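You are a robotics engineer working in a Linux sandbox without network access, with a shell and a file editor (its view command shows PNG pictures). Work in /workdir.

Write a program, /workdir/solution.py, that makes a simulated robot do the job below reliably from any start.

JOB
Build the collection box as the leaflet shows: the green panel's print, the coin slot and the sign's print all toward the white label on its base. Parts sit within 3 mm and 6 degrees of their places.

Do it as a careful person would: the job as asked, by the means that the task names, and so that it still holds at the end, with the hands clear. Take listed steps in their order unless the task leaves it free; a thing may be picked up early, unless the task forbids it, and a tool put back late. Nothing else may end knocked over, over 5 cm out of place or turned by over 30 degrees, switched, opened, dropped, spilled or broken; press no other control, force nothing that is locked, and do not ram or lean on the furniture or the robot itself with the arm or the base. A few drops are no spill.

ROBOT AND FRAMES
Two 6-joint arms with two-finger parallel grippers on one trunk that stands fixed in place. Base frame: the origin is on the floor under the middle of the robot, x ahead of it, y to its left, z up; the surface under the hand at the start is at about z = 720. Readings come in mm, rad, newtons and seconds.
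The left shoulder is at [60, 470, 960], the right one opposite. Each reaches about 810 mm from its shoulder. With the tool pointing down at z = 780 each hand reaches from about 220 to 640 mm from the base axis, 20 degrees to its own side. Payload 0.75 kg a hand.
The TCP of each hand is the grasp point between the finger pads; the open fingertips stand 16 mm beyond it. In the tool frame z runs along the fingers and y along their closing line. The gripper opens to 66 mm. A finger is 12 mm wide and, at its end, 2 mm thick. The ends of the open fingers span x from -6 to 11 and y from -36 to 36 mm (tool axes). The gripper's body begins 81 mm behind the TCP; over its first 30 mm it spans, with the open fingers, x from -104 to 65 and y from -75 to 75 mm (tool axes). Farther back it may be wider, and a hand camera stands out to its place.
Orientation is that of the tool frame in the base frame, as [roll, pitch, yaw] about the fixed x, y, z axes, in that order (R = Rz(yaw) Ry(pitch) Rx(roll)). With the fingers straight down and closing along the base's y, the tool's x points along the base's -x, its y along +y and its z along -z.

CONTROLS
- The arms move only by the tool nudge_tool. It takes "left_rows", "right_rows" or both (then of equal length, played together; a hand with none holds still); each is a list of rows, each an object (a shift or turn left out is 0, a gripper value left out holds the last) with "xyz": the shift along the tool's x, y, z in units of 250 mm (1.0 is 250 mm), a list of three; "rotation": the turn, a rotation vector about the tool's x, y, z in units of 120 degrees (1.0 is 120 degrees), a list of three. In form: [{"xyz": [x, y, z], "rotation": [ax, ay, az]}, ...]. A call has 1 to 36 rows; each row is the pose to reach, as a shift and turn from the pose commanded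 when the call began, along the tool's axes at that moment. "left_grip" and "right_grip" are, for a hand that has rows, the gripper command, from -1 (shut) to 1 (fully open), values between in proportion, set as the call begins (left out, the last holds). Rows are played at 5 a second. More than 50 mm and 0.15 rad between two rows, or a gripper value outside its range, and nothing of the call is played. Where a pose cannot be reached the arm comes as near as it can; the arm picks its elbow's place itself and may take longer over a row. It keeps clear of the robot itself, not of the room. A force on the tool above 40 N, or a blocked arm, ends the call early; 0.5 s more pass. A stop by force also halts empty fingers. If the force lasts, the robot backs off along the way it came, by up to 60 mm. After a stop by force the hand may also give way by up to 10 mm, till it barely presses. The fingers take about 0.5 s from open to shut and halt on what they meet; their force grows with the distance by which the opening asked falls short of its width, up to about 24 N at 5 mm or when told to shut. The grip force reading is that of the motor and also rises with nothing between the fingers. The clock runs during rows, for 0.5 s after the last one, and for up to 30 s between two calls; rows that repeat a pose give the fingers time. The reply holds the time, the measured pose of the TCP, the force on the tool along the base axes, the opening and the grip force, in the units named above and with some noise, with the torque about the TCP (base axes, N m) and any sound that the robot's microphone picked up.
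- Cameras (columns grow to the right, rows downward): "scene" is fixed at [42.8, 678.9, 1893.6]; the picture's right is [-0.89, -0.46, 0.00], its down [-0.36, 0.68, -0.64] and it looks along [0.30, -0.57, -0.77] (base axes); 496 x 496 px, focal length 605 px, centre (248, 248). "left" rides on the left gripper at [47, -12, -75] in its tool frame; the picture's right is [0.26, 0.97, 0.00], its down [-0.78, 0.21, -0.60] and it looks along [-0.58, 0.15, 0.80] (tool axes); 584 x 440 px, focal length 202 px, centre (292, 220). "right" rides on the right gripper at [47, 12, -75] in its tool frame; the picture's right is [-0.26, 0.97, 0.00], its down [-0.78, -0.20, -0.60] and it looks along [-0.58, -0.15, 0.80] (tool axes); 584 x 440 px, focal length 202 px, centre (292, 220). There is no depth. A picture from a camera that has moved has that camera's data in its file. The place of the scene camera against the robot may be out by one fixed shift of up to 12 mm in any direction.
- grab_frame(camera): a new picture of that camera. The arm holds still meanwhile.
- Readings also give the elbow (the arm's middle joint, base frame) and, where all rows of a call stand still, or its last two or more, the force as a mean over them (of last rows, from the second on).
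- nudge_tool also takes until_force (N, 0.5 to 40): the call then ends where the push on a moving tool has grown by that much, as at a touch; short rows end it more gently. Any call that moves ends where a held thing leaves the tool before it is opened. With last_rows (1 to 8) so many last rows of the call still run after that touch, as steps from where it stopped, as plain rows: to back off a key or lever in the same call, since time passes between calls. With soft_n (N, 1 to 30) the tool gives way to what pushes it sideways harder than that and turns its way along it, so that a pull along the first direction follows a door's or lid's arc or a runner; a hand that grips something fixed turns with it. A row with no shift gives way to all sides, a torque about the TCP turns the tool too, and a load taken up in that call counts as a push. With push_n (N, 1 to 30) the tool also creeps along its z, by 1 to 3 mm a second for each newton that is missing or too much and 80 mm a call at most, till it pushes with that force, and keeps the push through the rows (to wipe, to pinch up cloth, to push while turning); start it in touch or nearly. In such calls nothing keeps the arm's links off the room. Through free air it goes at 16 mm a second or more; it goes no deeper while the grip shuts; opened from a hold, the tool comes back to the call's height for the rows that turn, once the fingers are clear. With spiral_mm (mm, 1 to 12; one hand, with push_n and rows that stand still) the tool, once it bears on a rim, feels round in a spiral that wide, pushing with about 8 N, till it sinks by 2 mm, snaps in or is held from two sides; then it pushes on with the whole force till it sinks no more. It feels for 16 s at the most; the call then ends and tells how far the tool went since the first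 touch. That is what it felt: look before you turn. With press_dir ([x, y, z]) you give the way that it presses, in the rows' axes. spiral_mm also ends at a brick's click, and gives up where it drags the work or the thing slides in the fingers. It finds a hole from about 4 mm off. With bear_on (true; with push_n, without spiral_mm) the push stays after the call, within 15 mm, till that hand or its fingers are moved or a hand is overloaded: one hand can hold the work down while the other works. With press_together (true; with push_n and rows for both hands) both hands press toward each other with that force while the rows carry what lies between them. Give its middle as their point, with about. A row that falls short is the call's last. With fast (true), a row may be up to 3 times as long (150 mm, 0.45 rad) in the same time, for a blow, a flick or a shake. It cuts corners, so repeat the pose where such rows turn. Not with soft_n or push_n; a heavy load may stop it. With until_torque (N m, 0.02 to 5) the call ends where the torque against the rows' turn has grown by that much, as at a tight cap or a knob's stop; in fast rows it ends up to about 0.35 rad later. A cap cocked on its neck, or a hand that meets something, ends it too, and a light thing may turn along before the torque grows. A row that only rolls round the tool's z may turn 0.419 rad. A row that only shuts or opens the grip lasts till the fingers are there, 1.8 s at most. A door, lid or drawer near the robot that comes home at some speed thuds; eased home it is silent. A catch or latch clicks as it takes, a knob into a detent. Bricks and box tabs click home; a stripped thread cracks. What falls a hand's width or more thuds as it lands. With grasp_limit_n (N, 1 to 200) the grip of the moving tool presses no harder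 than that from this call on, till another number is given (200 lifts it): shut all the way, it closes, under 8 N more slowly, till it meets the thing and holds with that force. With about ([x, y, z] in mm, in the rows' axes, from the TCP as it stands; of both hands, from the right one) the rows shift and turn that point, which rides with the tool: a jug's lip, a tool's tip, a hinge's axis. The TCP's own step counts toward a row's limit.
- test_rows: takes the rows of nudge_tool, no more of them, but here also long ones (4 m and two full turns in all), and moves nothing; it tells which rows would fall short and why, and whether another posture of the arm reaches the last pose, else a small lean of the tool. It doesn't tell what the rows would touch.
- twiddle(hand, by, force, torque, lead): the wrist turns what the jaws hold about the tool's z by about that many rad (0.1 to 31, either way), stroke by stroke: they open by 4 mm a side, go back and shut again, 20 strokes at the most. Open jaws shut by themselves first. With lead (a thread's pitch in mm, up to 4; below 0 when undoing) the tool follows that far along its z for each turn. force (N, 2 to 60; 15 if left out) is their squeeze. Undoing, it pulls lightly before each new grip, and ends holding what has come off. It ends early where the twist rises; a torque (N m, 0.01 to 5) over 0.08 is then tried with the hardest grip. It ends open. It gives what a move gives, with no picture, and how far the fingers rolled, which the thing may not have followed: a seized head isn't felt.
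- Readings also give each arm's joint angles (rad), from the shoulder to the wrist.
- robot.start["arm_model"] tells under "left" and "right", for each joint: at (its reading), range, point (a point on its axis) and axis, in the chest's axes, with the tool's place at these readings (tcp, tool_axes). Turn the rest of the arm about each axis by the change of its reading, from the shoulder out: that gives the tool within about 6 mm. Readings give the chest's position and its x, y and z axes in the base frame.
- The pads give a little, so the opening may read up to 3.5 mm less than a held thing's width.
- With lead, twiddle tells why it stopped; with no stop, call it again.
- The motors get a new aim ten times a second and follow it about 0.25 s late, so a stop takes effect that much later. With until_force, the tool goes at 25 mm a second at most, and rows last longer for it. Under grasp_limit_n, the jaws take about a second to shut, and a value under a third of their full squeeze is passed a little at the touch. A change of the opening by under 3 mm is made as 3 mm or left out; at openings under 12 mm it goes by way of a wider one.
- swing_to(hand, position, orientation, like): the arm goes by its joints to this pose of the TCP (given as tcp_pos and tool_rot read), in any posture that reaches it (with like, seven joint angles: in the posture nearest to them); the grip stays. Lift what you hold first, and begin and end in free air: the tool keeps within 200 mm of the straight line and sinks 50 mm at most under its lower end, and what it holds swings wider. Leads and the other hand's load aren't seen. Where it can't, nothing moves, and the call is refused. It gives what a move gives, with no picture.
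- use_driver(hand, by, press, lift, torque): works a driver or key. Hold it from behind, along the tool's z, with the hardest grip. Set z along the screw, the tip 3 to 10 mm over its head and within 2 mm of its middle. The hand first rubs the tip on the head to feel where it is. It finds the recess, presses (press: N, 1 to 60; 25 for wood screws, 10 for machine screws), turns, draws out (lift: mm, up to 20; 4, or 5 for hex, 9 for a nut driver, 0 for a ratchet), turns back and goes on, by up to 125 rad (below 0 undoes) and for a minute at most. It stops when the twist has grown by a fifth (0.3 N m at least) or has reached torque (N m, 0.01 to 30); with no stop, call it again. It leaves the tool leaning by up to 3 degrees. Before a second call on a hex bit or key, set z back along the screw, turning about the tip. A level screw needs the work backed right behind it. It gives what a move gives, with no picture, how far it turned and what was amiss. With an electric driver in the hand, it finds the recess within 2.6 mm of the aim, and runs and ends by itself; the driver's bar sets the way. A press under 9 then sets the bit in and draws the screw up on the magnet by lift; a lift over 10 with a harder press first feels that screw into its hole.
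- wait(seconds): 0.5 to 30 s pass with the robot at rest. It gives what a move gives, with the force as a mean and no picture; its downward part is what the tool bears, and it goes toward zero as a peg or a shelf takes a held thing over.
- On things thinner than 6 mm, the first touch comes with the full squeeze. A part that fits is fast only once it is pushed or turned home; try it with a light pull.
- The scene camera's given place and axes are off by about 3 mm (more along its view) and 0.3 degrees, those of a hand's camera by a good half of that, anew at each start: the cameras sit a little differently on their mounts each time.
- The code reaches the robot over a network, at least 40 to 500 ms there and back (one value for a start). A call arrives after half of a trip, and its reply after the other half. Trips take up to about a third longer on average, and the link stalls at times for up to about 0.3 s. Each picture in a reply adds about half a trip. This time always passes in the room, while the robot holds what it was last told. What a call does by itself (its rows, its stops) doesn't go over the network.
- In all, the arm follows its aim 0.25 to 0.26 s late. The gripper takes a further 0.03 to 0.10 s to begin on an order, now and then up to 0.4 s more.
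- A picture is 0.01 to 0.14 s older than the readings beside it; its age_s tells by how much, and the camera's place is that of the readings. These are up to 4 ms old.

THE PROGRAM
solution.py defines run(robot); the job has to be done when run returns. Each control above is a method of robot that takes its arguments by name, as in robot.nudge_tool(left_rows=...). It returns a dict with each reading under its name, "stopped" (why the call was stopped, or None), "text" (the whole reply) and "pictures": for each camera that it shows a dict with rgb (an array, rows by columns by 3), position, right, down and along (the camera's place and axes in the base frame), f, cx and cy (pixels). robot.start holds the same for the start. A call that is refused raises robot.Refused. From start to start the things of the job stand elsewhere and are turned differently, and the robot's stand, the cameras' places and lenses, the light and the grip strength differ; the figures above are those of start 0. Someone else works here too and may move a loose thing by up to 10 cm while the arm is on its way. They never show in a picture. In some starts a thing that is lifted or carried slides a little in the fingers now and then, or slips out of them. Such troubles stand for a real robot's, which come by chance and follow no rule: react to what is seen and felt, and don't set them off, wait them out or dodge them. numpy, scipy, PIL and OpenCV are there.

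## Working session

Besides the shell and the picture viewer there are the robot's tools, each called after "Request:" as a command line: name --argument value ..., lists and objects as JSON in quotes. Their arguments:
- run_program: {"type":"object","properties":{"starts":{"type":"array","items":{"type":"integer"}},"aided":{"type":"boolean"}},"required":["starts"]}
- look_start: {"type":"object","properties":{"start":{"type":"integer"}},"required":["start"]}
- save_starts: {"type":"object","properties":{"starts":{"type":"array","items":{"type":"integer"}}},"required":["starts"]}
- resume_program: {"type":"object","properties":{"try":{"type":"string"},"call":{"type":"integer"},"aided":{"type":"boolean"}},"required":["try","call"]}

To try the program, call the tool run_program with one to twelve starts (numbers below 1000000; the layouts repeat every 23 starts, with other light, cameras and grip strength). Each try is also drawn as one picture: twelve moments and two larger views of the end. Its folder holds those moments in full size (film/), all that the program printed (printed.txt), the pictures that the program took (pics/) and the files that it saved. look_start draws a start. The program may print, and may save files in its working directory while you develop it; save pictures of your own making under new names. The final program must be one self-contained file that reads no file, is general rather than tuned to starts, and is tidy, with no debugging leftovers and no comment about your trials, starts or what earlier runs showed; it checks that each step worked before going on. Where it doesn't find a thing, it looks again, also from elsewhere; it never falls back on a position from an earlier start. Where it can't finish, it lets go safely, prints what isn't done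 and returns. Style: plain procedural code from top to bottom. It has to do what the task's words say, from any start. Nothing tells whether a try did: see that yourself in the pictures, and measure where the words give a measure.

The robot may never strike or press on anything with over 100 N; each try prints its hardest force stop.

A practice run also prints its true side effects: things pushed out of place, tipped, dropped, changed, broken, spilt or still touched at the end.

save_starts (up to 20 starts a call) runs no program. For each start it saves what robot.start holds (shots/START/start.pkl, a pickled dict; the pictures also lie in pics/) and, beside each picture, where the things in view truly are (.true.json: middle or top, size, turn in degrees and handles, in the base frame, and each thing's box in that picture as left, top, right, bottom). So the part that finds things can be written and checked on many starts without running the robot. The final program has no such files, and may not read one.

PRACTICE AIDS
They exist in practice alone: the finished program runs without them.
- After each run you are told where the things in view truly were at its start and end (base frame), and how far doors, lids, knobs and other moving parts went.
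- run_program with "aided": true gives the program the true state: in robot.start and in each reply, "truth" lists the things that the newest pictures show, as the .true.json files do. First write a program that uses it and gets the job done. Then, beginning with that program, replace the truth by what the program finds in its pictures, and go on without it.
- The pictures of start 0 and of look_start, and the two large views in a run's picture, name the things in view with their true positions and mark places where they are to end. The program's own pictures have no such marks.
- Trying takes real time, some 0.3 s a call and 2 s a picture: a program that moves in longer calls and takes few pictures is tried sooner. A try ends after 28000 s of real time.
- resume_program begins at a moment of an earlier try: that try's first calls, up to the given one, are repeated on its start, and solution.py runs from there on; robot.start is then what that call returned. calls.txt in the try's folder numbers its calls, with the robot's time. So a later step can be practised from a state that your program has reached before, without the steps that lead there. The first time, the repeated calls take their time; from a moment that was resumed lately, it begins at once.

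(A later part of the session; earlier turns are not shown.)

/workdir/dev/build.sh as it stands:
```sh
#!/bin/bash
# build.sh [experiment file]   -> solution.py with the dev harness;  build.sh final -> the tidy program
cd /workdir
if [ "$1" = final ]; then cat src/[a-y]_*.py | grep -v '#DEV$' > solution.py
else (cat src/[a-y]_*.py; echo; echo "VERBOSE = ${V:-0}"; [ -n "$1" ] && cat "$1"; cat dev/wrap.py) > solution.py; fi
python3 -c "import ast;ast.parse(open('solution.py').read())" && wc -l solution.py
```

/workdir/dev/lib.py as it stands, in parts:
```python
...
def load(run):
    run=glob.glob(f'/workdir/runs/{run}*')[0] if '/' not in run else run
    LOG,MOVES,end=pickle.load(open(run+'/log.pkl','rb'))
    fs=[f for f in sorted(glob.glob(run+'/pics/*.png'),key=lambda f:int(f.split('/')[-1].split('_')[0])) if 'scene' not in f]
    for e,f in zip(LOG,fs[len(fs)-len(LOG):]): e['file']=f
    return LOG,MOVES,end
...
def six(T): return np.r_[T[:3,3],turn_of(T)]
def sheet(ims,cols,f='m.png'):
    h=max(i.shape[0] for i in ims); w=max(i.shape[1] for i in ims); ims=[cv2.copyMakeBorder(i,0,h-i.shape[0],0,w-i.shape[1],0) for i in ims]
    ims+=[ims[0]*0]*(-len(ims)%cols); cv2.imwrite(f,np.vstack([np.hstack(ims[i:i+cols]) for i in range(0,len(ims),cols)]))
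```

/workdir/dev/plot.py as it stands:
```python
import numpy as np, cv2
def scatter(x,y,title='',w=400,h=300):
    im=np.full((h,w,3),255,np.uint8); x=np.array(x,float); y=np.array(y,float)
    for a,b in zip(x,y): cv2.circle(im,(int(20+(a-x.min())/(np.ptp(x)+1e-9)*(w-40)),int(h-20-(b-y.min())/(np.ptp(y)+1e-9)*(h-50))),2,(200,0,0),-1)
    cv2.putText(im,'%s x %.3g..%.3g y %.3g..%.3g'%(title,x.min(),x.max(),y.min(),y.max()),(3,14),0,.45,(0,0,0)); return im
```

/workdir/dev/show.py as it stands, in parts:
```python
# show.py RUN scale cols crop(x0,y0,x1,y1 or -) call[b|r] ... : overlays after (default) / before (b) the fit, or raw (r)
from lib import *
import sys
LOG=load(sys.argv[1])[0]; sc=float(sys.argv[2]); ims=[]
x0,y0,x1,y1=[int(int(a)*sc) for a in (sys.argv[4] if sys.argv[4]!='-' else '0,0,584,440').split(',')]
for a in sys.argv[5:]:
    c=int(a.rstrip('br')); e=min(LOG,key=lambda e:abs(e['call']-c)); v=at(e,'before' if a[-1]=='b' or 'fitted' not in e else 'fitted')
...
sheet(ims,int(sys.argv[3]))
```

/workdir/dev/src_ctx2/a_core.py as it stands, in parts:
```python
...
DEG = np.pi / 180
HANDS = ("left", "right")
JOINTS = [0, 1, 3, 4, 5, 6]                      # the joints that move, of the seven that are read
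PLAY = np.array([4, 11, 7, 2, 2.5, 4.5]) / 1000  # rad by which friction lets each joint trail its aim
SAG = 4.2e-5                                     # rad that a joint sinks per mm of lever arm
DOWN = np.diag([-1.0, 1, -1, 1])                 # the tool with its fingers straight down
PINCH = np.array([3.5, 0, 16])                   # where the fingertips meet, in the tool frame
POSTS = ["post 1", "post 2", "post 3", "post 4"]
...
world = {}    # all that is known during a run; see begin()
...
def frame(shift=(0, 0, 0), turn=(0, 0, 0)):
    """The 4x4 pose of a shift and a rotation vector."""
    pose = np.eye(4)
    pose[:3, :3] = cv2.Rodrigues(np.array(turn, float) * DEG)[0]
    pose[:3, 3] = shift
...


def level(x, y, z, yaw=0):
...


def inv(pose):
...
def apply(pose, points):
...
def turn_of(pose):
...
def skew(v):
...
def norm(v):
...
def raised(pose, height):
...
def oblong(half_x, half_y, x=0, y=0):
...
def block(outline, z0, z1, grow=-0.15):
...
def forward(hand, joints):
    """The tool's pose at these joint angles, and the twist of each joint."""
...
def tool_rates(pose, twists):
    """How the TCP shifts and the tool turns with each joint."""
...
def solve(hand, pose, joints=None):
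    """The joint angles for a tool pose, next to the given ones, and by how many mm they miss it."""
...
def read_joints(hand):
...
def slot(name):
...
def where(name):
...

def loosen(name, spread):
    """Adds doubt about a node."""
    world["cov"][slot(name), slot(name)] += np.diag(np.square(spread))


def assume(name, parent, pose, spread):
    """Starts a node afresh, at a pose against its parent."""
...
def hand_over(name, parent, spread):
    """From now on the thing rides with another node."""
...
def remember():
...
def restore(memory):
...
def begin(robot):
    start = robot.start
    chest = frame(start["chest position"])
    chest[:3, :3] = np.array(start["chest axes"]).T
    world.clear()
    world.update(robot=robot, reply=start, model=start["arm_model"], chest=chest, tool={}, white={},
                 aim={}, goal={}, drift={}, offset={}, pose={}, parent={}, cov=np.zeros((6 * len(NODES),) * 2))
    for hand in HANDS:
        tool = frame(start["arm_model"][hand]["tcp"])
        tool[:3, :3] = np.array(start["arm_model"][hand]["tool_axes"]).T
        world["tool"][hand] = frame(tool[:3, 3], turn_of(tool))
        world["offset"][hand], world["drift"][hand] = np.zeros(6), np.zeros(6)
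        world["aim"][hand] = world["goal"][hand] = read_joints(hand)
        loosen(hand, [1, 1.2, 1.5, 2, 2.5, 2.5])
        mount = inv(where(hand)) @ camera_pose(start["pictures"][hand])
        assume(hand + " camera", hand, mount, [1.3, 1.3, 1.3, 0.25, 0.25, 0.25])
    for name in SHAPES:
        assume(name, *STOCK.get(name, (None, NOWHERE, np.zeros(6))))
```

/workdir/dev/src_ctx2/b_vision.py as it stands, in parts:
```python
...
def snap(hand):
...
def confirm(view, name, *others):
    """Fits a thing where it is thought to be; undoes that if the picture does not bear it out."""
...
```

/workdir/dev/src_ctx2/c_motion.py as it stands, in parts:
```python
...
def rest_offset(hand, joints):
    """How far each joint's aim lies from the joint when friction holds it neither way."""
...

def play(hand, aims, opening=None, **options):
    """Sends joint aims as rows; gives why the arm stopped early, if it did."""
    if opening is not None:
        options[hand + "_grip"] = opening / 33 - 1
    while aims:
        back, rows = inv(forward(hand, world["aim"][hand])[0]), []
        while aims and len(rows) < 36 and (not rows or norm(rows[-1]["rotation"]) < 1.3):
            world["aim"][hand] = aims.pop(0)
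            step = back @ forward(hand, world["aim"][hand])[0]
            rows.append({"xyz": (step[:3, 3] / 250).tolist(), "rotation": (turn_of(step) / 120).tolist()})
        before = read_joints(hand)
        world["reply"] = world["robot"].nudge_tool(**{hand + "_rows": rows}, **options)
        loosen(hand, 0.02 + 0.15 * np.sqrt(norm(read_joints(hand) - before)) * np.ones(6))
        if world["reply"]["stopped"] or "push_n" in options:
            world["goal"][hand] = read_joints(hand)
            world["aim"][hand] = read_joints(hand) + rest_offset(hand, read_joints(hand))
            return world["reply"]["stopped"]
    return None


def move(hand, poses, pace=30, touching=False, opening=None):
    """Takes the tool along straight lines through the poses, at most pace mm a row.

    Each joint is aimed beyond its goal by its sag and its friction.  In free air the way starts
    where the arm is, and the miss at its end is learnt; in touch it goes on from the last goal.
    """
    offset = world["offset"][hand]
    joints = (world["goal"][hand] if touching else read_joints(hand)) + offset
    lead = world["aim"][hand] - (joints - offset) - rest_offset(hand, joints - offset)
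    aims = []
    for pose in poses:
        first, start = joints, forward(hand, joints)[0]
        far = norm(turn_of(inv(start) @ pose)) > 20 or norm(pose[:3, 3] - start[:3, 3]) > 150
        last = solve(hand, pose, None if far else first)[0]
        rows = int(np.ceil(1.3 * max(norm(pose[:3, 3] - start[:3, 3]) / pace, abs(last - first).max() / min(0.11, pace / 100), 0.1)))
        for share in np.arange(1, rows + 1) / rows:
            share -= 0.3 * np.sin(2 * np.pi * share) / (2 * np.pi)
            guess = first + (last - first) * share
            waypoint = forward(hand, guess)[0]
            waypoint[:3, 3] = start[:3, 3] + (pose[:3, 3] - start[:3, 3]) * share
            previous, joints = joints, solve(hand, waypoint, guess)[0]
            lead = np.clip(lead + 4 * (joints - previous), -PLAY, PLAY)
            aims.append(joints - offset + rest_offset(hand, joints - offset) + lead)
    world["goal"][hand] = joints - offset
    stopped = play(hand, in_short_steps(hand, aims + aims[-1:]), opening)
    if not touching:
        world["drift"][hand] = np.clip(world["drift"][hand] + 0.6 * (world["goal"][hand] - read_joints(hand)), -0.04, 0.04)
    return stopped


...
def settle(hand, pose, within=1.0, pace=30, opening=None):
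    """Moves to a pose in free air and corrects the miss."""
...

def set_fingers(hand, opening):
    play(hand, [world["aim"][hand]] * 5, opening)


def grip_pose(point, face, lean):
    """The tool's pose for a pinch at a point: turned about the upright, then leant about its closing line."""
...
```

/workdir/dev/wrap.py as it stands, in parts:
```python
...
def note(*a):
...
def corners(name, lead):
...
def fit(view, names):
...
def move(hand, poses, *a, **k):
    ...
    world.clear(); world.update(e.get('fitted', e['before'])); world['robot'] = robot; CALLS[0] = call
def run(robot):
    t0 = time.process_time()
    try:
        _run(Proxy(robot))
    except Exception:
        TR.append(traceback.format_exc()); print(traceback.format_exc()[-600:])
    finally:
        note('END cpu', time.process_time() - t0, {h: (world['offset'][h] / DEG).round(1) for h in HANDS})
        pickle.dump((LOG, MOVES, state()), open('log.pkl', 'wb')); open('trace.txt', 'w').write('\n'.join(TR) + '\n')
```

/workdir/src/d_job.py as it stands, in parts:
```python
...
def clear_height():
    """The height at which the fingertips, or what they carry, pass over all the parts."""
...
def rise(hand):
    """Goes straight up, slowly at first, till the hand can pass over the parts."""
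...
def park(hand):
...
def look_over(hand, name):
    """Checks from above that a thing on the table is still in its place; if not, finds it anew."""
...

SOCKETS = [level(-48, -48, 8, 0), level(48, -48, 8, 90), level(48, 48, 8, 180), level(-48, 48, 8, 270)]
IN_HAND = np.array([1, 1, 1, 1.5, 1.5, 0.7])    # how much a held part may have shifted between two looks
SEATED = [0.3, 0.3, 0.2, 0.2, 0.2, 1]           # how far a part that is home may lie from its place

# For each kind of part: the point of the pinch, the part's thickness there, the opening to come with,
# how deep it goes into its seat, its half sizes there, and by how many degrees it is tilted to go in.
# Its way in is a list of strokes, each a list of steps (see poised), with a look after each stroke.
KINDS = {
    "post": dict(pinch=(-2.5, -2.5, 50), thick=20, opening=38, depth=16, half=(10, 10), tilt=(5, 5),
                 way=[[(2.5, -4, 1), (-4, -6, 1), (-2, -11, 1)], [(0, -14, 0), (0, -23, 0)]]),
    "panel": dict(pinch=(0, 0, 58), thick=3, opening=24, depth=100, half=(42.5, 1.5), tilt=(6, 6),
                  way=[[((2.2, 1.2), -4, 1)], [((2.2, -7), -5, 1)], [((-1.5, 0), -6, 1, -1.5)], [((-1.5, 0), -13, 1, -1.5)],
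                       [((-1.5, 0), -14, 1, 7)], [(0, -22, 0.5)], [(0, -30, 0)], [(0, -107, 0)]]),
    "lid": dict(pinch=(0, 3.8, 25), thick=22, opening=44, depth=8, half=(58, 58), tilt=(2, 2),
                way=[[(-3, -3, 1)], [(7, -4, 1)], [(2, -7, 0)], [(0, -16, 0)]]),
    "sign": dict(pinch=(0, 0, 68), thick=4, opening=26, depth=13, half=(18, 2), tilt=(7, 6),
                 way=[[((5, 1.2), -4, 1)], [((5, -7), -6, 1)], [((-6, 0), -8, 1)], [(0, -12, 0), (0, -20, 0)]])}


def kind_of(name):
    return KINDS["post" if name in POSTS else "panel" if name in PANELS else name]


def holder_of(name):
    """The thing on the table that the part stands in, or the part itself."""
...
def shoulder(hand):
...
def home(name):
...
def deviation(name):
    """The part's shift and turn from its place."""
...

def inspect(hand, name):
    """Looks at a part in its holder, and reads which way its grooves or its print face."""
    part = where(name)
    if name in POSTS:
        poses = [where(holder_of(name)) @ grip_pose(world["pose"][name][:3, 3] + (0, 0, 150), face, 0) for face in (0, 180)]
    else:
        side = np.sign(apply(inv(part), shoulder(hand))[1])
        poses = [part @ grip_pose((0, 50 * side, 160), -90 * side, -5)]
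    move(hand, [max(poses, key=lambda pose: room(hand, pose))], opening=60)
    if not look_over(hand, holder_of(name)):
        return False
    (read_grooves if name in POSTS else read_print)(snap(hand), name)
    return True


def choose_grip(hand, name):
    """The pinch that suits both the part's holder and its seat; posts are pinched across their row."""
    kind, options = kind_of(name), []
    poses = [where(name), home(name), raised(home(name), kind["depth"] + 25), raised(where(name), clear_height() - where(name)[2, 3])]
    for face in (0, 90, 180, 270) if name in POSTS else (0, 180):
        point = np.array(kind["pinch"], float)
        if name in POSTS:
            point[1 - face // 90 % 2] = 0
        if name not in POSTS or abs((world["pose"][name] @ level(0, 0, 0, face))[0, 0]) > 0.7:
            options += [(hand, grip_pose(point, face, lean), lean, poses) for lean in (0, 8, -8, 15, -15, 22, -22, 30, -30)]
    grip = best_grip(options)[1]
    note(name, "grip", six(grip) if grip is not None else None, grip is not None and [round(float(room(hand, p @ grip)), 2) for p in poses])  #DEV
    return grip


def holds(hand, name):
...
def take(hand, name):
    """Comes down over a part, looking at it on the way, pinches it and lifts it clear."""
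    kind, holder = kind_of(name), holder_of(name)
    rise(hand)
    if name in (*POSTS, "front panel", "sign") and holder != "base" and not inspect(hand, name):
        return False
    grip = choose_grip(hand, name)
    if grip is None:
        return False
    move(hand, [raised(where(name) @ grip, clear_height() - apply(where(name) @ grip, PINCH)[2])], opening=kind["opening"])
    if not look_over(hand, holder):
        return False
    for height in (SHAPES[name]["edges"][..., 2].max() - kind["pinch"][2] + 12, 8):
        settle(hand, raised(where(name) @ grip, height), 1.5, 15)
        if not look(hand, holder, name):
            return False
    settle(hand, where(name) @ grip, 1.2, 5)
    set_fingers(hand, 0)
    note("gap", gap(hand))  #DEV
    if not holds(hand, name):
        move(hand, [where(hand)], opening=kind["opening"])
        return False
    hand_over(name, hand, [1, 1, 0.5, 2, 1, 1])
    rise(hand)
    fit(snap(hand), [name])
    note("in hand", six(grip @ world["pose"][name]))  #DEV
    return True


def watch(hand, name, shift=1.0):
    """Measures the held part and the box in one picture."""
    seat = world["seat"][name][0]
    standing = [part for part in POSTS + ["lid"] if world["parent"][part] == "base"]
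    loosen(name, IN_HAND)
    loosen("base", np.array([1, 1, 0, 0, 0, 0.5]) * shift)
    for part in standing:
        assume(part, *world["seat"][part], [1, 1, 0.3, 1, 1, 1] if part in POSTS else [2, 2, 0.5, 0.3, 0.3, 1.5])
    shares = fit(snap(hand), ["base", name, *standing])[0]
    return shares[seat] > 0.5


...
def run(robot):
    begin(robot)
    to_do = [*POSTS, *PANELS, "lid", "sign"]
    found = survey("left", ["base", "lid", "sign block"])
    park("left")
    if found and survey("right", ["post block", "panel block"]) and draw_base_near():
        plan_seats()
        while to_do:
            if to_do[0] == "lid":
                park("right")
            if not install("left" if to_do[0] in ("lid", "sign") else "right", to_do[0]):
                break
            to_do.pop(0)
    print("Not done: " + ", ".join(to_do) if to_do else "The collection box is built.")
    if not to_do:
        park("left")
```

```bash
cd /workdir/dev && cat > t9.py <<'E'
from lib import *
LOG,M,end=load('014_start0')
world.update(end); world['drift']={h:np.zeros(6) for h in HANDS}
np.set_printoptions(precision=1,suppress=True,linewidth=200)
for c,h,q0,q,goal,aim,e,t in M:
    if h=='right' and not t and abs(q-q0).min()>0.012 and c<300:
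        est=q+rest_offset(h,q)+np.sign(q-q0)*PLAY
        A,B=forward(h,est)[0],forward(h,aim)[0]
        print(c,'q',np.round(q*100).astype(int),'d',np.round((aim-est)*1000).astype(int),'E',A[:3,3]-B[:3,3],turn_of(A@inv(B))*DEG*1000)
E
python3 t9.py
```

```text
4 q [ 63 -41 209 -26 113  70] d [-3 20  6 10  8 -8] E [ 1.3 -0.1  9.2] [ 14.9 -32.9  -1.4]
8 q [  65   81  117   -4  113 -156] d [ 2  9 19 11 -3 -4] E [ 7.3  2.1 10.5] [  8.2 -26.6  -1.3]
29 q [ 82  18 196 -18 105 221] d [-1  5 12 15 -4 -6] E [4.4 1.5 5.2] [  1.  -19.1   2.8]
45 q [ 92  58 113  -2 114  32] d [ 2  8 14 13  1  1] E [4.9 0.6 9.9] [ 10.6 -24.1   0.5]
61 q [ 92  51 129  -4  98  33] d [-1  3 22 17 -4 -4] E [4.6 2.1 9.3] [  6.7 -24.3   0.1]
75 q [ 94  41 151  -9  70  37] d [ -1  10  11  24   2 -14] E [ 3.8  1.4 10.5] [ 10.2 -26.3  -2.8]
92 q [ 94  39 156 -10  65  37] d [  1  13  13  18  -2 -10] E [ 3.9  1.1 11.9] [ 12.1 -23.6  -2.6]
109 q [  59    5  210   -3   96 -123] d [ 3 18  4  5  4  2] E [3.6 0.3 6.8] [ 10.4 -23.    2.2]
112 q [  61    9  209   -4   95 -121] d [ 2  8  6 12  1 -5] E [ 4.  -0.3  4.4] [  0.8 -18.2   0.2]
125 q [ 72  63 105   4 134   8] d [ 0 16  6  9  0  2] E [ 2.2 -0.  10.7] [  8.2 -22.5   3. ]
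162 q [ 96  34 153   1 114 190] d [ -1   7  12  10  -5 -10] E [2.4 1.3 7.1] [  6.8 -14.9  -5.2]
181 q [ 22   0 216  -3  94 153] d [-1 18  9 -2  4  2] E [4.8 1.7 8.1] [  7.8 -29.6   2.3]
197 q [ 72  25 166   4 111 164] d [  1  18   1   6  -1 -10] E [ 1.4 -0.8  8.5] [  9.1 -16.5  -9.3]
215 q [ 26  79  91  -2 140 170] d [ 4 16  2 -1  5 11] E [ 2.9 -1.4  9.6] [  5.8 -21.7   7.2]
227 q [ 80  60 108   4 132 174] d [-2 38 -9 11  1 -2] E [-0.6 -2.1 17.5] [ 13.7 -27.4   0.3]
259 q [  2  44 154  -2 112 145] d [ 3 35 -8 -7  8  4] E [ 1.5 -0.2 14.4] [  7.1 -35.6  -1.6]
270 q [ 93  45 131   2 122  30] d [-3  8 11 12  4 -5] E [2.6 2.6 8.1] [ 12.6 -22.6  -0.1]
297 q [ 91  48 127   6 124  23] d [ 0 11 10 15  0 -3] E [ 3.7 -0.   8.5] [  7.  -23.6  -1. ]
```

```bash
cd /workdir/dev && cat > t7.py <<'E'
from lib import *
from plot import *
LOG,M,end=load('014_start0')
hand='right'
from scipy.optimize import least_squares
S=[e['before'] for e in LOG if e['hand']==hand]
world.update(end)
pre=[]
for s in S:
    q=np.array(s['reply'][hand+'_joint angles'])[JOINTS]; P,tw=forward(hand,q); J=tool_rates(P,tw); r=s['reply']
    pre.append((q,P,tw,J,np.array(r[hand+'_wrist_force']),np.array(r[hand+'_ft_torque']),s['aim'][hand]))
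def parts(p):
    D=[];T=[];L=[]
    for q,P,tw,J,F,Tq,aim in pre:
        D.append(aim-q+np.linalg.solve(tw,np.r_[p[:3],p[3:6]/1000]))
        Jw=tool_rates(P@frame((0,0,-p[6])),tw)
        tau=Jw.T@np.r_[F/1000,Tq]; tau[3:]=(J[3:].T@Tq)[3:]
        T.append(tau); L.append(J[2])
    return np.array(D)*1000,np.array(T),np.array(L)
def res(p):
    D,T,L=parts(p); return np.r_[(D[:,:3]+T[:,:3]*p[7:10]-L[:,:3]*p[10:13]/1000).ravel(),D[:,3:].ravel()*.3]
p=least_squares(res,np.r_[0,0,0,0,0,0,0,5,5,5,0,40,40.]).x; print(p, res(p).std())
D,T,L=parts(p)
sheet([scatter(D[:,j]-(L[:,j]*p[10+j]/1000 if j<3 else 0),T[:,j],'j%d'%j) for j in range(6)],3)
E
python3 t7.py
```

```text
[  19.04    5.25    0.42    4.86  -17.2    -2.69  188.28    7.71    5.16    5.47 1605.09   36.72   18.37] 3.199289835062809
```

View /workdir/dev/m.png

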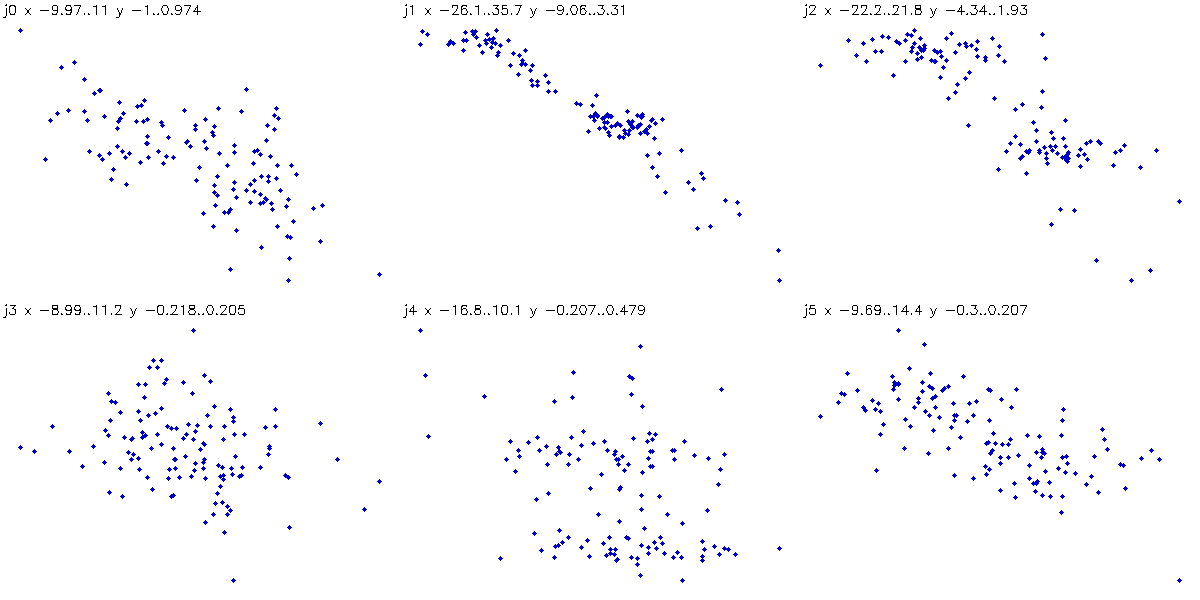

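```bash
cd /workdir/dev && python3 show.py 014_start0 1.1 3 - 254 411 370 238 258 432
```

```text
(no output)
```

View /workdir/dev/m.png

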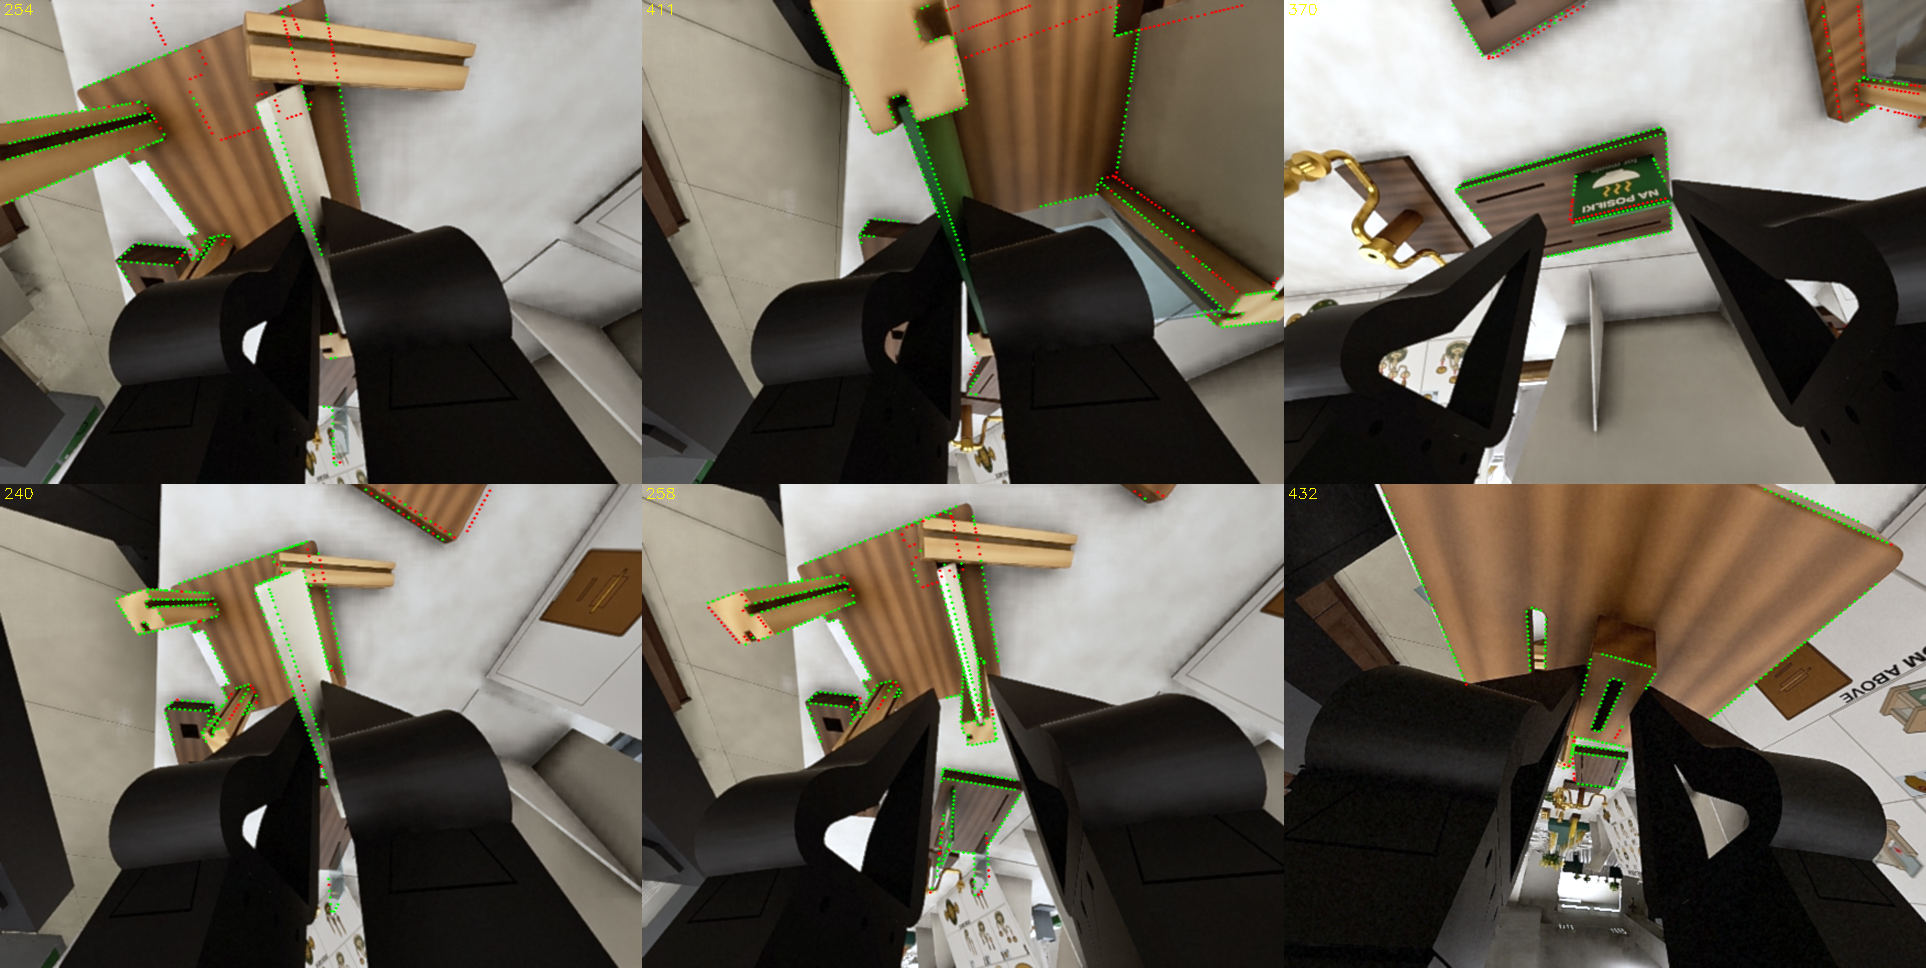

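```bash
cd /workdir/dev && cat > t10.py <<'E'
from lib import *
import sys
LOG,M,end=load(sys.argv[1])
np.set_printoptions(precision=1,suppress=True,linewidth=200)
first={}
for e in LOG:
    if 'fitted' not in e: continue
    s=e['fitted']
    for n in sys.argv[2:]:
        if s['parent'][n] in HANDS:
            first.setdefault(n,e['before']['pose'][n]); print(e['call'],n,six(inv(first[n])@s['pose'][n]),'sd',np.sqrt(np.diag(s['cov'])[slot(n)]), 'cam',six(s['pose'][e['hand']+' camera'])[:3])
E
python3 t10.py 014_start0 "front panel" "back panel" "post 3" | cut -c1-150
```

```text
160 post 3 [-0.6  0.5 -0.2  0.3  0.3 -0.1] sd [0.5 0.5 0.3 0.1 0.1 0.4] cam [ 47.7  12.1 -76.1]
163 post 3 [-0.6  0.5 -0.2  0.3  0.3 -0.1] sd [0.5 0.5 0.3 0.1 0.1 0.4] cam [ 47.7  12.1 -76.1]
164 post 3 [-0.8  0.9  0.1  0.3  0.1 -0.5] sd [0.5 0.5 0.3 0.1 0.1 0.4] cam [ 47.7  12.1 -76.1]
168 post 3 [-0.6  0.8  0.   0.3  0.1 -0.6] sd [0.5 0.5 0.3 0.1 0.1 0.4] cam [ 47.6  12.1 -76.1]
174 post 3 [-0.6  0.7  0.   0.2  0.1 -0.5] sd [0.6 0.5 0.3 0.1 0.2 0.4] cam [ 47.6  12.1 -76.1]
176 post 3 [-0.8  0.5  0.2 -0.   0.1 -1. ] sd [0.6 0.5 0.3 0.1 0.2 0.4] cam [ 47.6  12.1 -76.1]
226 back panel [-0.8  0.3 -0.1  0.2  0.  -0.4] sd [0.4 0.4 0.5 0.1 0.2 0.3] cam [ 47.7  12.1 -76.1]
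228 back panel [-0.8  0.3 -0.1  0.2  0.  -0.4] sd [0.4 0.4 0.5 0.1 0.2 0.3] cam [ 47.7  12.1 -76.1]
229 back panel [-1.   0.2 -0.6  0.2  0.2 -0.5] sd [0.5 0.4 1.  0.2 0.2 0.3] cam [ 47.7  12.1 -76.1]
234 back panel [-0.8  0.1 -1.2  0.2  0.  -0.5] sd [0.5 0.4 1.1 0.2 0.2 0.3] cam [ 47.7  12.1 -76.1]
240 back panel [-0.8  0.1 -1.6  0.2  0.1 -0.5] sd [0.5 0.4 1.2 0.2 0.2 0.3] cam [ 47.7  12.1 -76.1]
242 back panel [-0.9  0.8 -2.4  1.   0.1 -0.2] sd [0.5 0.4 1.2 0.2 0.2 0.3] cam [ 47.7  12.1 -76.1]
244 back panel [-0.9  0.2 -2.8  0.5  0.2 -0.3] sd [0.5 0.4 1.3 0.2 0.2 0.3] cam [ 47.7  12.1 -76.1]
246 back panel [-0.9  0.  -3.2  0.4  0.1 -0.3] sd [0.5 0.4 1.3 0.2 0.2 0.3] cam [ 47.7  12.1 -76.1]
248 back panel [-0.9 -0.2 -3.3  0.2  0.1 -0.5] sd [0.5 0.4 1.3 0.2 0.2 0.3] cam [ 47.7  12.1 -76.1]
250 back panel [-0.8 -0.  -3.4  0.4  0.  -0.3] sd [0.5 0.4 1.3 0.2 0.2 0.3] cam [ 47.7  12.1 -76.1]
252 back panel [-1.  -0.  -3.7  0.5  0.2 -0.4] sd [0.5 0.4 1.3 0.2 0.2 0.3] cam [ 47.7  12.2 -76.1]
254 back panel [-1.   0.  -3.5  0.3  0.2 -0.4] sd [1.1 1.  1.3 0.6 1.3 0.5] cam [ 47.7  12.2 -76.1]
386 front panel [ 0.3 -0.1  0.  -0.1 -0.3  0.2] sd [0.4 0.4 0.5 0.2 0.2 0.3] cam [ 47.9  12.2 -76.1]
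388 front panel [ 0.3 -0.1  0.  -0.1 -0.3  0.2] sd [0.4 0.4 0.5 0.2 0.2 0.3] cam [ 47.8  12.2 -76.1]
389 front panel [ 0.5 -0.1  0.2 -0.2 -0.5  0.2] sd [0.4 0.4 1.  0.2 0.2 0.3] cam [ 47.8  12.2 -76.1]
391 front panel [ 0.5 -0.1  0.4 -0.2 -0.5  0.3] sd [0.4 0.4 1.2 0.2 0.2 0.3] cam [ 47.8  12.2 -76.1]
397 front panel [ 0.5  0.   0.5 -0.1 -0.4  0.2] sd [0.4 0.4 1.2 0.2 0.2 0.3] cam [ 47.8  12.2 -76.1]
399 front panel [ 0.5  0.6 -1.4  0.7 -0.4  0.6] sd [0.4 0.4 1.3 0.2 0.2 0.3] cam [ 47.9  12.2 -76.1]
401 front panel [ 0.6  0.  -3.2  0.6 -0.5  0.2] sd [0.4 0.4 1.3 0.2 0.2 0.3] cam [ 47.9  12.2 -76.1]
403 front panel [ 0.8 -0.5 -4.4  0.3 -0.6  0.3] sd [0.5 0.4 1.4 0.2 0.2 0.3] cam [ 47.9  12.2 -76.1]
405 front panel [ 0.3 -0.3 -5.3  0.6 -0.2 -0.5] sd [0.5 0.4 1.4 0.2 0.2 0.3] cam [ 47.9  12.2 -76.1]
407 front panel [-0.3 -0.4 -6.   0.7  0.4  0.1] sd [0.4 0.4 1.4 0.2 0.2 0.3] cam [ 47.9  12.2 -76.1]
409 front panel [-0.7 -0.6 -6.6  0.7  0.6  0.2] sd [0.5 0.4 1.4 0.2 0.2 0.3] cam [ 47.9  12.2 -76.1]
411 front panel [-0.7 -0.6 -6.5  0.6  0.6  0.1] sd [1.1 1.  1.4 0.6 1.3 0.5] cam [ 47.9  12.2 -76.1]
```

```bash
cd /workdir/dev && python3 show.py 014_start0 1.5 4 150,0,480,300 56 58 63 72 77 94 104 108
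```

```text
(no output)
```

View /workdir/dev/m.png

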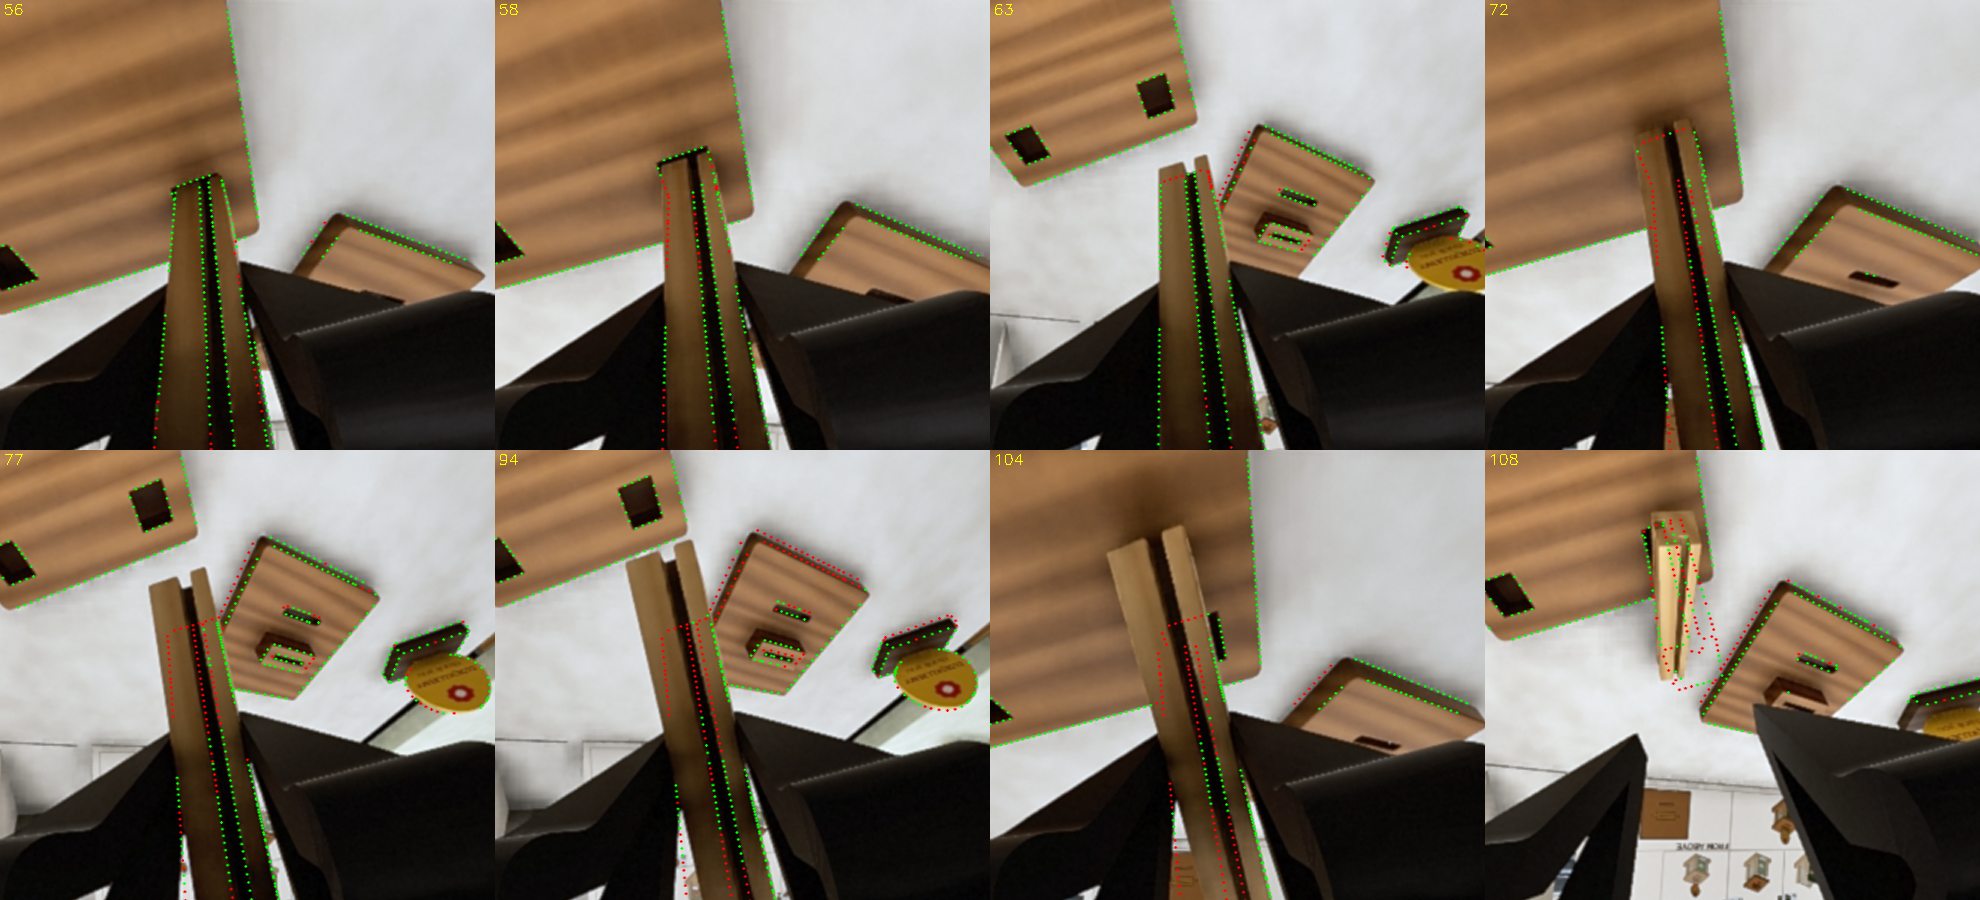

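```bash
cd /workdir && python3 - <<'E'
import re
def sub(f,a,b,n=1):
    s=open(f).read(); assert a in s,(f,a); open(f,'w').write(s.replace(a,b,n))
A,B,C,D=['src/%s.py'%x for x in ('a_core','b_vision','c_motion','d_job')]
sub(A,"SAG = 4.2e-5 ","GIVE = np.array([7, 5, 5.4, 15, 12, 45]) / 1e6   # rad by which each joint gives way per N mm\nSAG = 4.2e-5 ")
sub(A,'''def loosen(name, spread):
    """Adds doubt about a node."""
    world["cov"][slot(name), slot(name)] += np.diag(np.square(spread))
''','''def loosen(name, spread, about=np.eye(4)):
    """Adds doubt about a node: shifts and turns along and about the axes of a frame in it."""
    axes = about[:3, :3]
    root = np.block([[axes, skew(about[:3, 3]) @ axes * DEG], [0 * axes, axes]]) * spread
    world["cov"][slot(name), slot(name)] += root @ root.T
''')
sub(A,'''        world["aim"][hand] = world["goal"][hand] = read_joints(hand)
''','''        take_up_aim(hand)
''')
sub(C,'''def play(hand''','''def take_up_aim(hand):
    """Takes it that the arm is aimed at the place where it rests."""
    world["goal"][hand] = read_joints(hand)
    world["aim"][hand] = read_joints(hand) + rest_offset(hand, read_joints(hand))


def play(hand''')
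sub(C,'''        if world["reply"]["stopped"] or "push_n" in options:
            world["goal"][hand] = read_joints(hand)
            world["aim"][hand] = read_joints(hand) + rest_offset(hand, read_joints(hand))
''','''        if world["reply"]["stopped"]:
            take_up_aim(hand)
''')
sub(C,'''        world["drift"][hand] = np.clip(world["drift"][hand] + 0.6 * (world["goal"][hand] - read_joints(hand)), -0.04, 0.04)
''','''        drift = np.clip(world["drift"][hand] + 0.6 * (world["goal"][hand] - read_joints(hand)), -0.04, 0.04)
        world["drift"][hand], world["aim"][hand] = 0.8 * drift, world["aim"][hand] - 0.2 * drift
''')
sub(C,'''def set_fingers(''','''def pressing(hand, pose, force):
    """Where to send the tool so that it stays at the pose while it presses down with a force."""
    rates = tool_rates(*forward(hand, read_joints(hand)))
    give = rates @ (GIVE * rates[2] * -force)
    return frame(pose[:3, 3] + give[:3], give[3:] / DEG) @ frame(-pose[:3, 3]) @ pose


def set_fingers(''')
s=open(D).read()
i=s.index('SOCKETS = '); j=s.index('def kind_of')
s=s[:i]+'''SOCKETS = [level(-48, -48, 8, 0), level(48, -48, 8, 90), level(48, 48, 8, 180), level(-48, 48, 8, 270)]
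SEATED = [0.3, 0.3, 0.2, 0.2, 0.2, 1]    # how far a part that is home may lie from its place

# For each kind of part: the point of the pinch, the part's thickness there, the opening to come with,
# how deep it goes into its seat, its half sizes there, and by how many degrees it is tilted to go in.
# Its way in is a list of strokes with a check after each.  A stroke is a list of steps:
# the force to press with, then the inset, height, share of the tilt and swing that poised() takes.
KINDS = {
    "post": dict(pinch=(-2.5, -2.5, 50), thick=20, opening=38, depth=16, half=(10, 10), tilt=(5, 5), way=[
        [(0, 2.5, -2.5, 1), (1.2, -4, -2.5, 1), (1.5, -3, -5, 1)],
        [(1, -1, -9, 1), (1.5, 0, -14, 0), (3.5, 0, -16, 0)]]),
    "panel": dict(pinch=(0, 0, 58), thick=3, opening=24, depth=100, half=(42.5, 1.5), tilt=(6, 6), way=[
        [(0, (2.2, 1), -3, 1), (1, (2.2, -7), -3, 1), (0.5, (0, -1), -5, 1)],
        [(0, (-2.5, 0), -6, 1, -1), (0, (-2.5, 0), -11.5, 1, -1), (1, (-2.5, 0), -11.5, 1, 7.5), (1, (-1, 0), -14, 1)],
        [(1, 0, -22, 0.5), (1, 0, -30, 0)],
        [(0.5, 0, -95, 0), (3, 0, -100, 0)]]),
    "lid": dict(pinch=(0, 3.8, 25), thick=22, opening=44, depth=8, half=(58, 58), tilt=(2, 2), way=[
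        [(0, -3, -3, 1)], [(0.5, 7, -3.5, 1)], [(1, 2, -6, 0), (2.5, 0, -8, 0)]]),
    "sign": dict(pinch=(0, 0, 68), thick=4, opening=26, depth=13, half=(18, 2), tilt=(7, 6), way=[
        [(0, (5, 1), -3, 1), (1, (5, -7), -3, 1)], [(1, (-6, 0), -4, 1), (1, (-3, 0), -7, 1)],
        [(1, 0, -11, 0), (2.5, 0, -13, 0)]])}


'''+s[j:]
i=s.index('def watch('); j=s.index('def run(')
s=s[:i]+'''def measure_held(view, name, others):
    """Fits a held part, allowing for more and more slip in the pinch; gives the share of its edges that match."""
    pinch = inv(world["pose"][name]) @ frame(PINCH)
    memory, tried = remember(), []
    for slip in (1, 4):
        loosen(name, [0.6 * slip, 0.2, 0.6 * slip, 0.4, 2.5 * slip, 0.4], pinch)
        share = fit(view, [name, *others])[0][name]
        tried.append((share - 0.015 * slip, remember()))
        restore(memory)
        if share > 0.85:
            break
    share, state = max(tried, key=lambda entry: entry[0])
    restore(state)
    return share


def watch(hand, name):
    """Measures the box and the held part with both cameras; tells whether both are plainly seen."""
    standing = [part for part in POSTS + ["lid"] if world["parent"][part] == "base"]
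    loosen("base", [1, 1, 0, 0, 0, 0.7])
    for part in standing:
        assume(part, *world["seat"][part], [0.3, 0.3, 0.2, 1.2, 1.2, 1] if part in POSTS else [2, 2, 0.5, 0.3, 0.3, 1.5])
    own, side = snap(hand), snap(other_hand(hand))
    if not confirm(side, "base", *standing):
        return False
    return max([measure_held(view, name, ["base", *standing]) for view in (own, side)]) > 0.7


def poised(name, lead, inset, height, tilt, swing=0):
    """The pose of a part over its seat, tilted down toward its lead corner.

    That corner lies by inset inside the seat's corner, at a height over the seat's rim,
    and the part is swung about it so that its other end goes that far toward the lead side.
    """
    kind = kind_of(name)
    corner = np.r_[lead * kind["half"], 0]
    angles = lead * kind["tilt"] * tilt
    pose = frame(corner + (*(-lead * inset), kind["depth"] + height), (0, 0, -lead.prod() * swing / kind["half"][0] / 2 / DEG))
    return home(name) @ pose @ frame(turn=(-angles[1], angles[0], 0)) @ frame(-corner)


def holding_at(name, pose):
    """The tool's pose that has the held part at this pose."""
    return pose @ inv(world["pose"][name])


def insert(hand, name):
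    """One try at bringing the held part home."""
    kind = kind_of(name)
    lead = np.sign(apply(inv(home(name)), shoulder(hand))[:2])
    inset, underside = kind["way"][0][0][1], np.c_[oblong(*kind["half"]), np.zeros(4)]
    rise(hand)
    if not stand_by(other_hand(hand)):
        return False
    for height in (clear_height() - home(name)[2, 3] - kind["depth"], 9):
        if height > 9:
            move(hand, [holding_at(name, poised(name, lead, inset, height, 1))])
        else:
            settle(hand, holding_at(name, poised(name, lead, inset, height, 1)), 1.5, 10)
        if not watch(hand, name):
            return False
    settle(hand, holding_at(name, poised(name, lead, inset, 3, 1)), 0.9, 3)
    note("hover", lead, corners(name, lead))  #DEV
    for stroke in kind["way"]:
        poses = [pressing(hand, holding_at(name, poised(name, lead, *step)), force) for force, *step in stroke]
        move(hand, poses, 2 if stroke[-1][2] > -50 else 6, touching=True)
        if not watch(hand, name):
            return False
        note("   stroke", stroke[-1], corners(name, lead))  #DEV
        if (apply(where(name), underside) - apply(poised(name, lead, *stroke[-1][1:]), underside))[:, 2].max() > 2:
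            return False
    return True


def let_go(hand, name):
    """Opens the fingers, draws them clear, and checks that the part has stayed in its place."""
    seat, place = world["seat"][name]
    move(hand, [holding_at(name, home(name))], 3, touching=True)
    hand_over(name, seat, SEATED)
    move(hand, [where(hand)], opening=kind_of(name)["opening"])
    rise(hand)
    assume(name, seat, place, [1, 1, 2, 1, 1, 1.5])
    loosen("base", [1, 1, 0, 0, 0, 0.5])
    share = max([fit(snap(camera), list(dict.fromkeys(["base", seat, name])))[0][name] for camera in HANDS])
    shift, turn = deviation(name)
    note("left", shift, turn)  #DEV
    assume(name, seat, place, SEATED)
    return share > 0.6 and norm(shift) < 3


def install(hand, name):
    if not stand_by(other_hand(hand)) or not any(take(hand, name) for _ in range(4)):
        return False
    for _ in range(5):
        if not holds(hand, name):
            return False
        if insert(hand, name):
            return let_go(hand, name)
    return False


'''+s[j:]
s=s.replace('''    hand_over(name, hand, [1, 1, 0.5, 2, 1, 1])
    rise(hand)
    fit(snap(hand), [name])
''','''    hand_over(name, hand, [1, 1, 0.5, 1.5, 1, 1])
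    rise(hand)
    measure_held(snap(hand), name, [])
''')
s=s.replace('''def inspect(''','''def other_hand(hand):
    return HANDS[1 - HANDS.index(hand)]


def stand_by(hand):
    """Has the idle hand watch the box from the side; tells whether it sees it."""
    for _ in range(3):
        middle = where("base")[:2, 3]
        away = shoulder(hand)[:2] - middle
        pose = grip_pose((*(middle + 215 * away / norm(away)), 935), np.arctan2(*-away[::-1]) / DEG, -30)
        if norm(pose[:3, 3] - where(hand)[:3, 3]) > 30:
            rise(hand)
            move(hand, [pose], opening=66)
        if look_over(hand, "base"):
            return True
    return False


def inspect(''')
s=s.replace('''            if to_do[0] == "lid":
                park("right")
''','''            if to_do[0] == "lid":
                park("left")
''')
s=s.replace('raised(home(name), kind["depth"] + 25), raised(where','raised(home(name), max(60, kind["depth"] + 25)), raised(where')
open(D,'w').write(s)
E
dev/build.sh
```

```text
1163 solution.py
```

Request:
run_program --starts '[0]'

```text
start 0: the program ran to its end; ended at 982 s after 606 calls; force stops 0; side effects: none; picture: runs/015_start0/film.png
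truly, at the start (base frame, mm): collection box base middle [518.0, -82.0, 732.0], turned -53.0 degrees; grooved post middle [325.0, -234.0, 784.0], turned 105.0 degrees; grooved post middle [340.0, -292.0, 784.0], turned -165.0 degrees; grooved post middle [356.0, -350.0, 784.0], turned 105.0 degrees; grooved post middle [371.0, -408.0, 784.0], turned 15.0 degrees; front panel middle [511.0, -339.0, 775.0], turned -82.0 degrees; side pane middle [529.0, -462.0, 775.0], turned -82.0 degrees; back panel middle [600.0, -326.0, 775.0], turned -82.0 degrees; side pane middle [614.0, -449.0, 775.0], turned -82.0 degrees; slotted lid middle [469.0, 123.0, 738.0], turned -92.0 degrees; egg-shaped sign middle [441.0, 325.0, 776.0], turned -54.0 degrees; post block middle [348.0, -321.0, 733.0], turned -75.0 degrees; panel block middle [562.0, -394.0, 730.0], turned -82.0 degrees; cross arm middle [540.0, -600.0, 771.0], turned 0.0 degrees; branch stand middle [540.0, -600.0, 759.0], turned -90.0 degrees; candelabrum stem middle [470.0, -685.0, 772.0], turned -90.0 degrees
truly, at the end (base frame, mm): collection box base middle [392.0, -94.0, 732.0], turned -54.0 degrees; grooved post middle [381.0, -161.0, 786.0], turned 36.0 degrees; grooved post middle [325.0, -83.0, 786.0], turned -54.0 degrees; grooved post middle [403.0, -26.0, 786.0], turned -144.0 degrees; front panel middle [351.0, -123.0, 793.0], turned -54.0 degrees; side pane middle [362.0, -52.0, 793.0], turned 36.0 degrees; slotted lid middle [392.0, -93.0, 853.0], turned -54.0 degrees; egg-shaped sign middle [395.0, -91.0, 909.0], turned -53.0 degrees; post block middle [349.0, -321.0, 733.0], turned -75.0 degrees; sign block middle [441.0, 325.0, 729.0], turned -54.0 degrees; panel block middle [558.0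, -395.0, 730.0], turned -81.0 degrees
The collection box is built.
```

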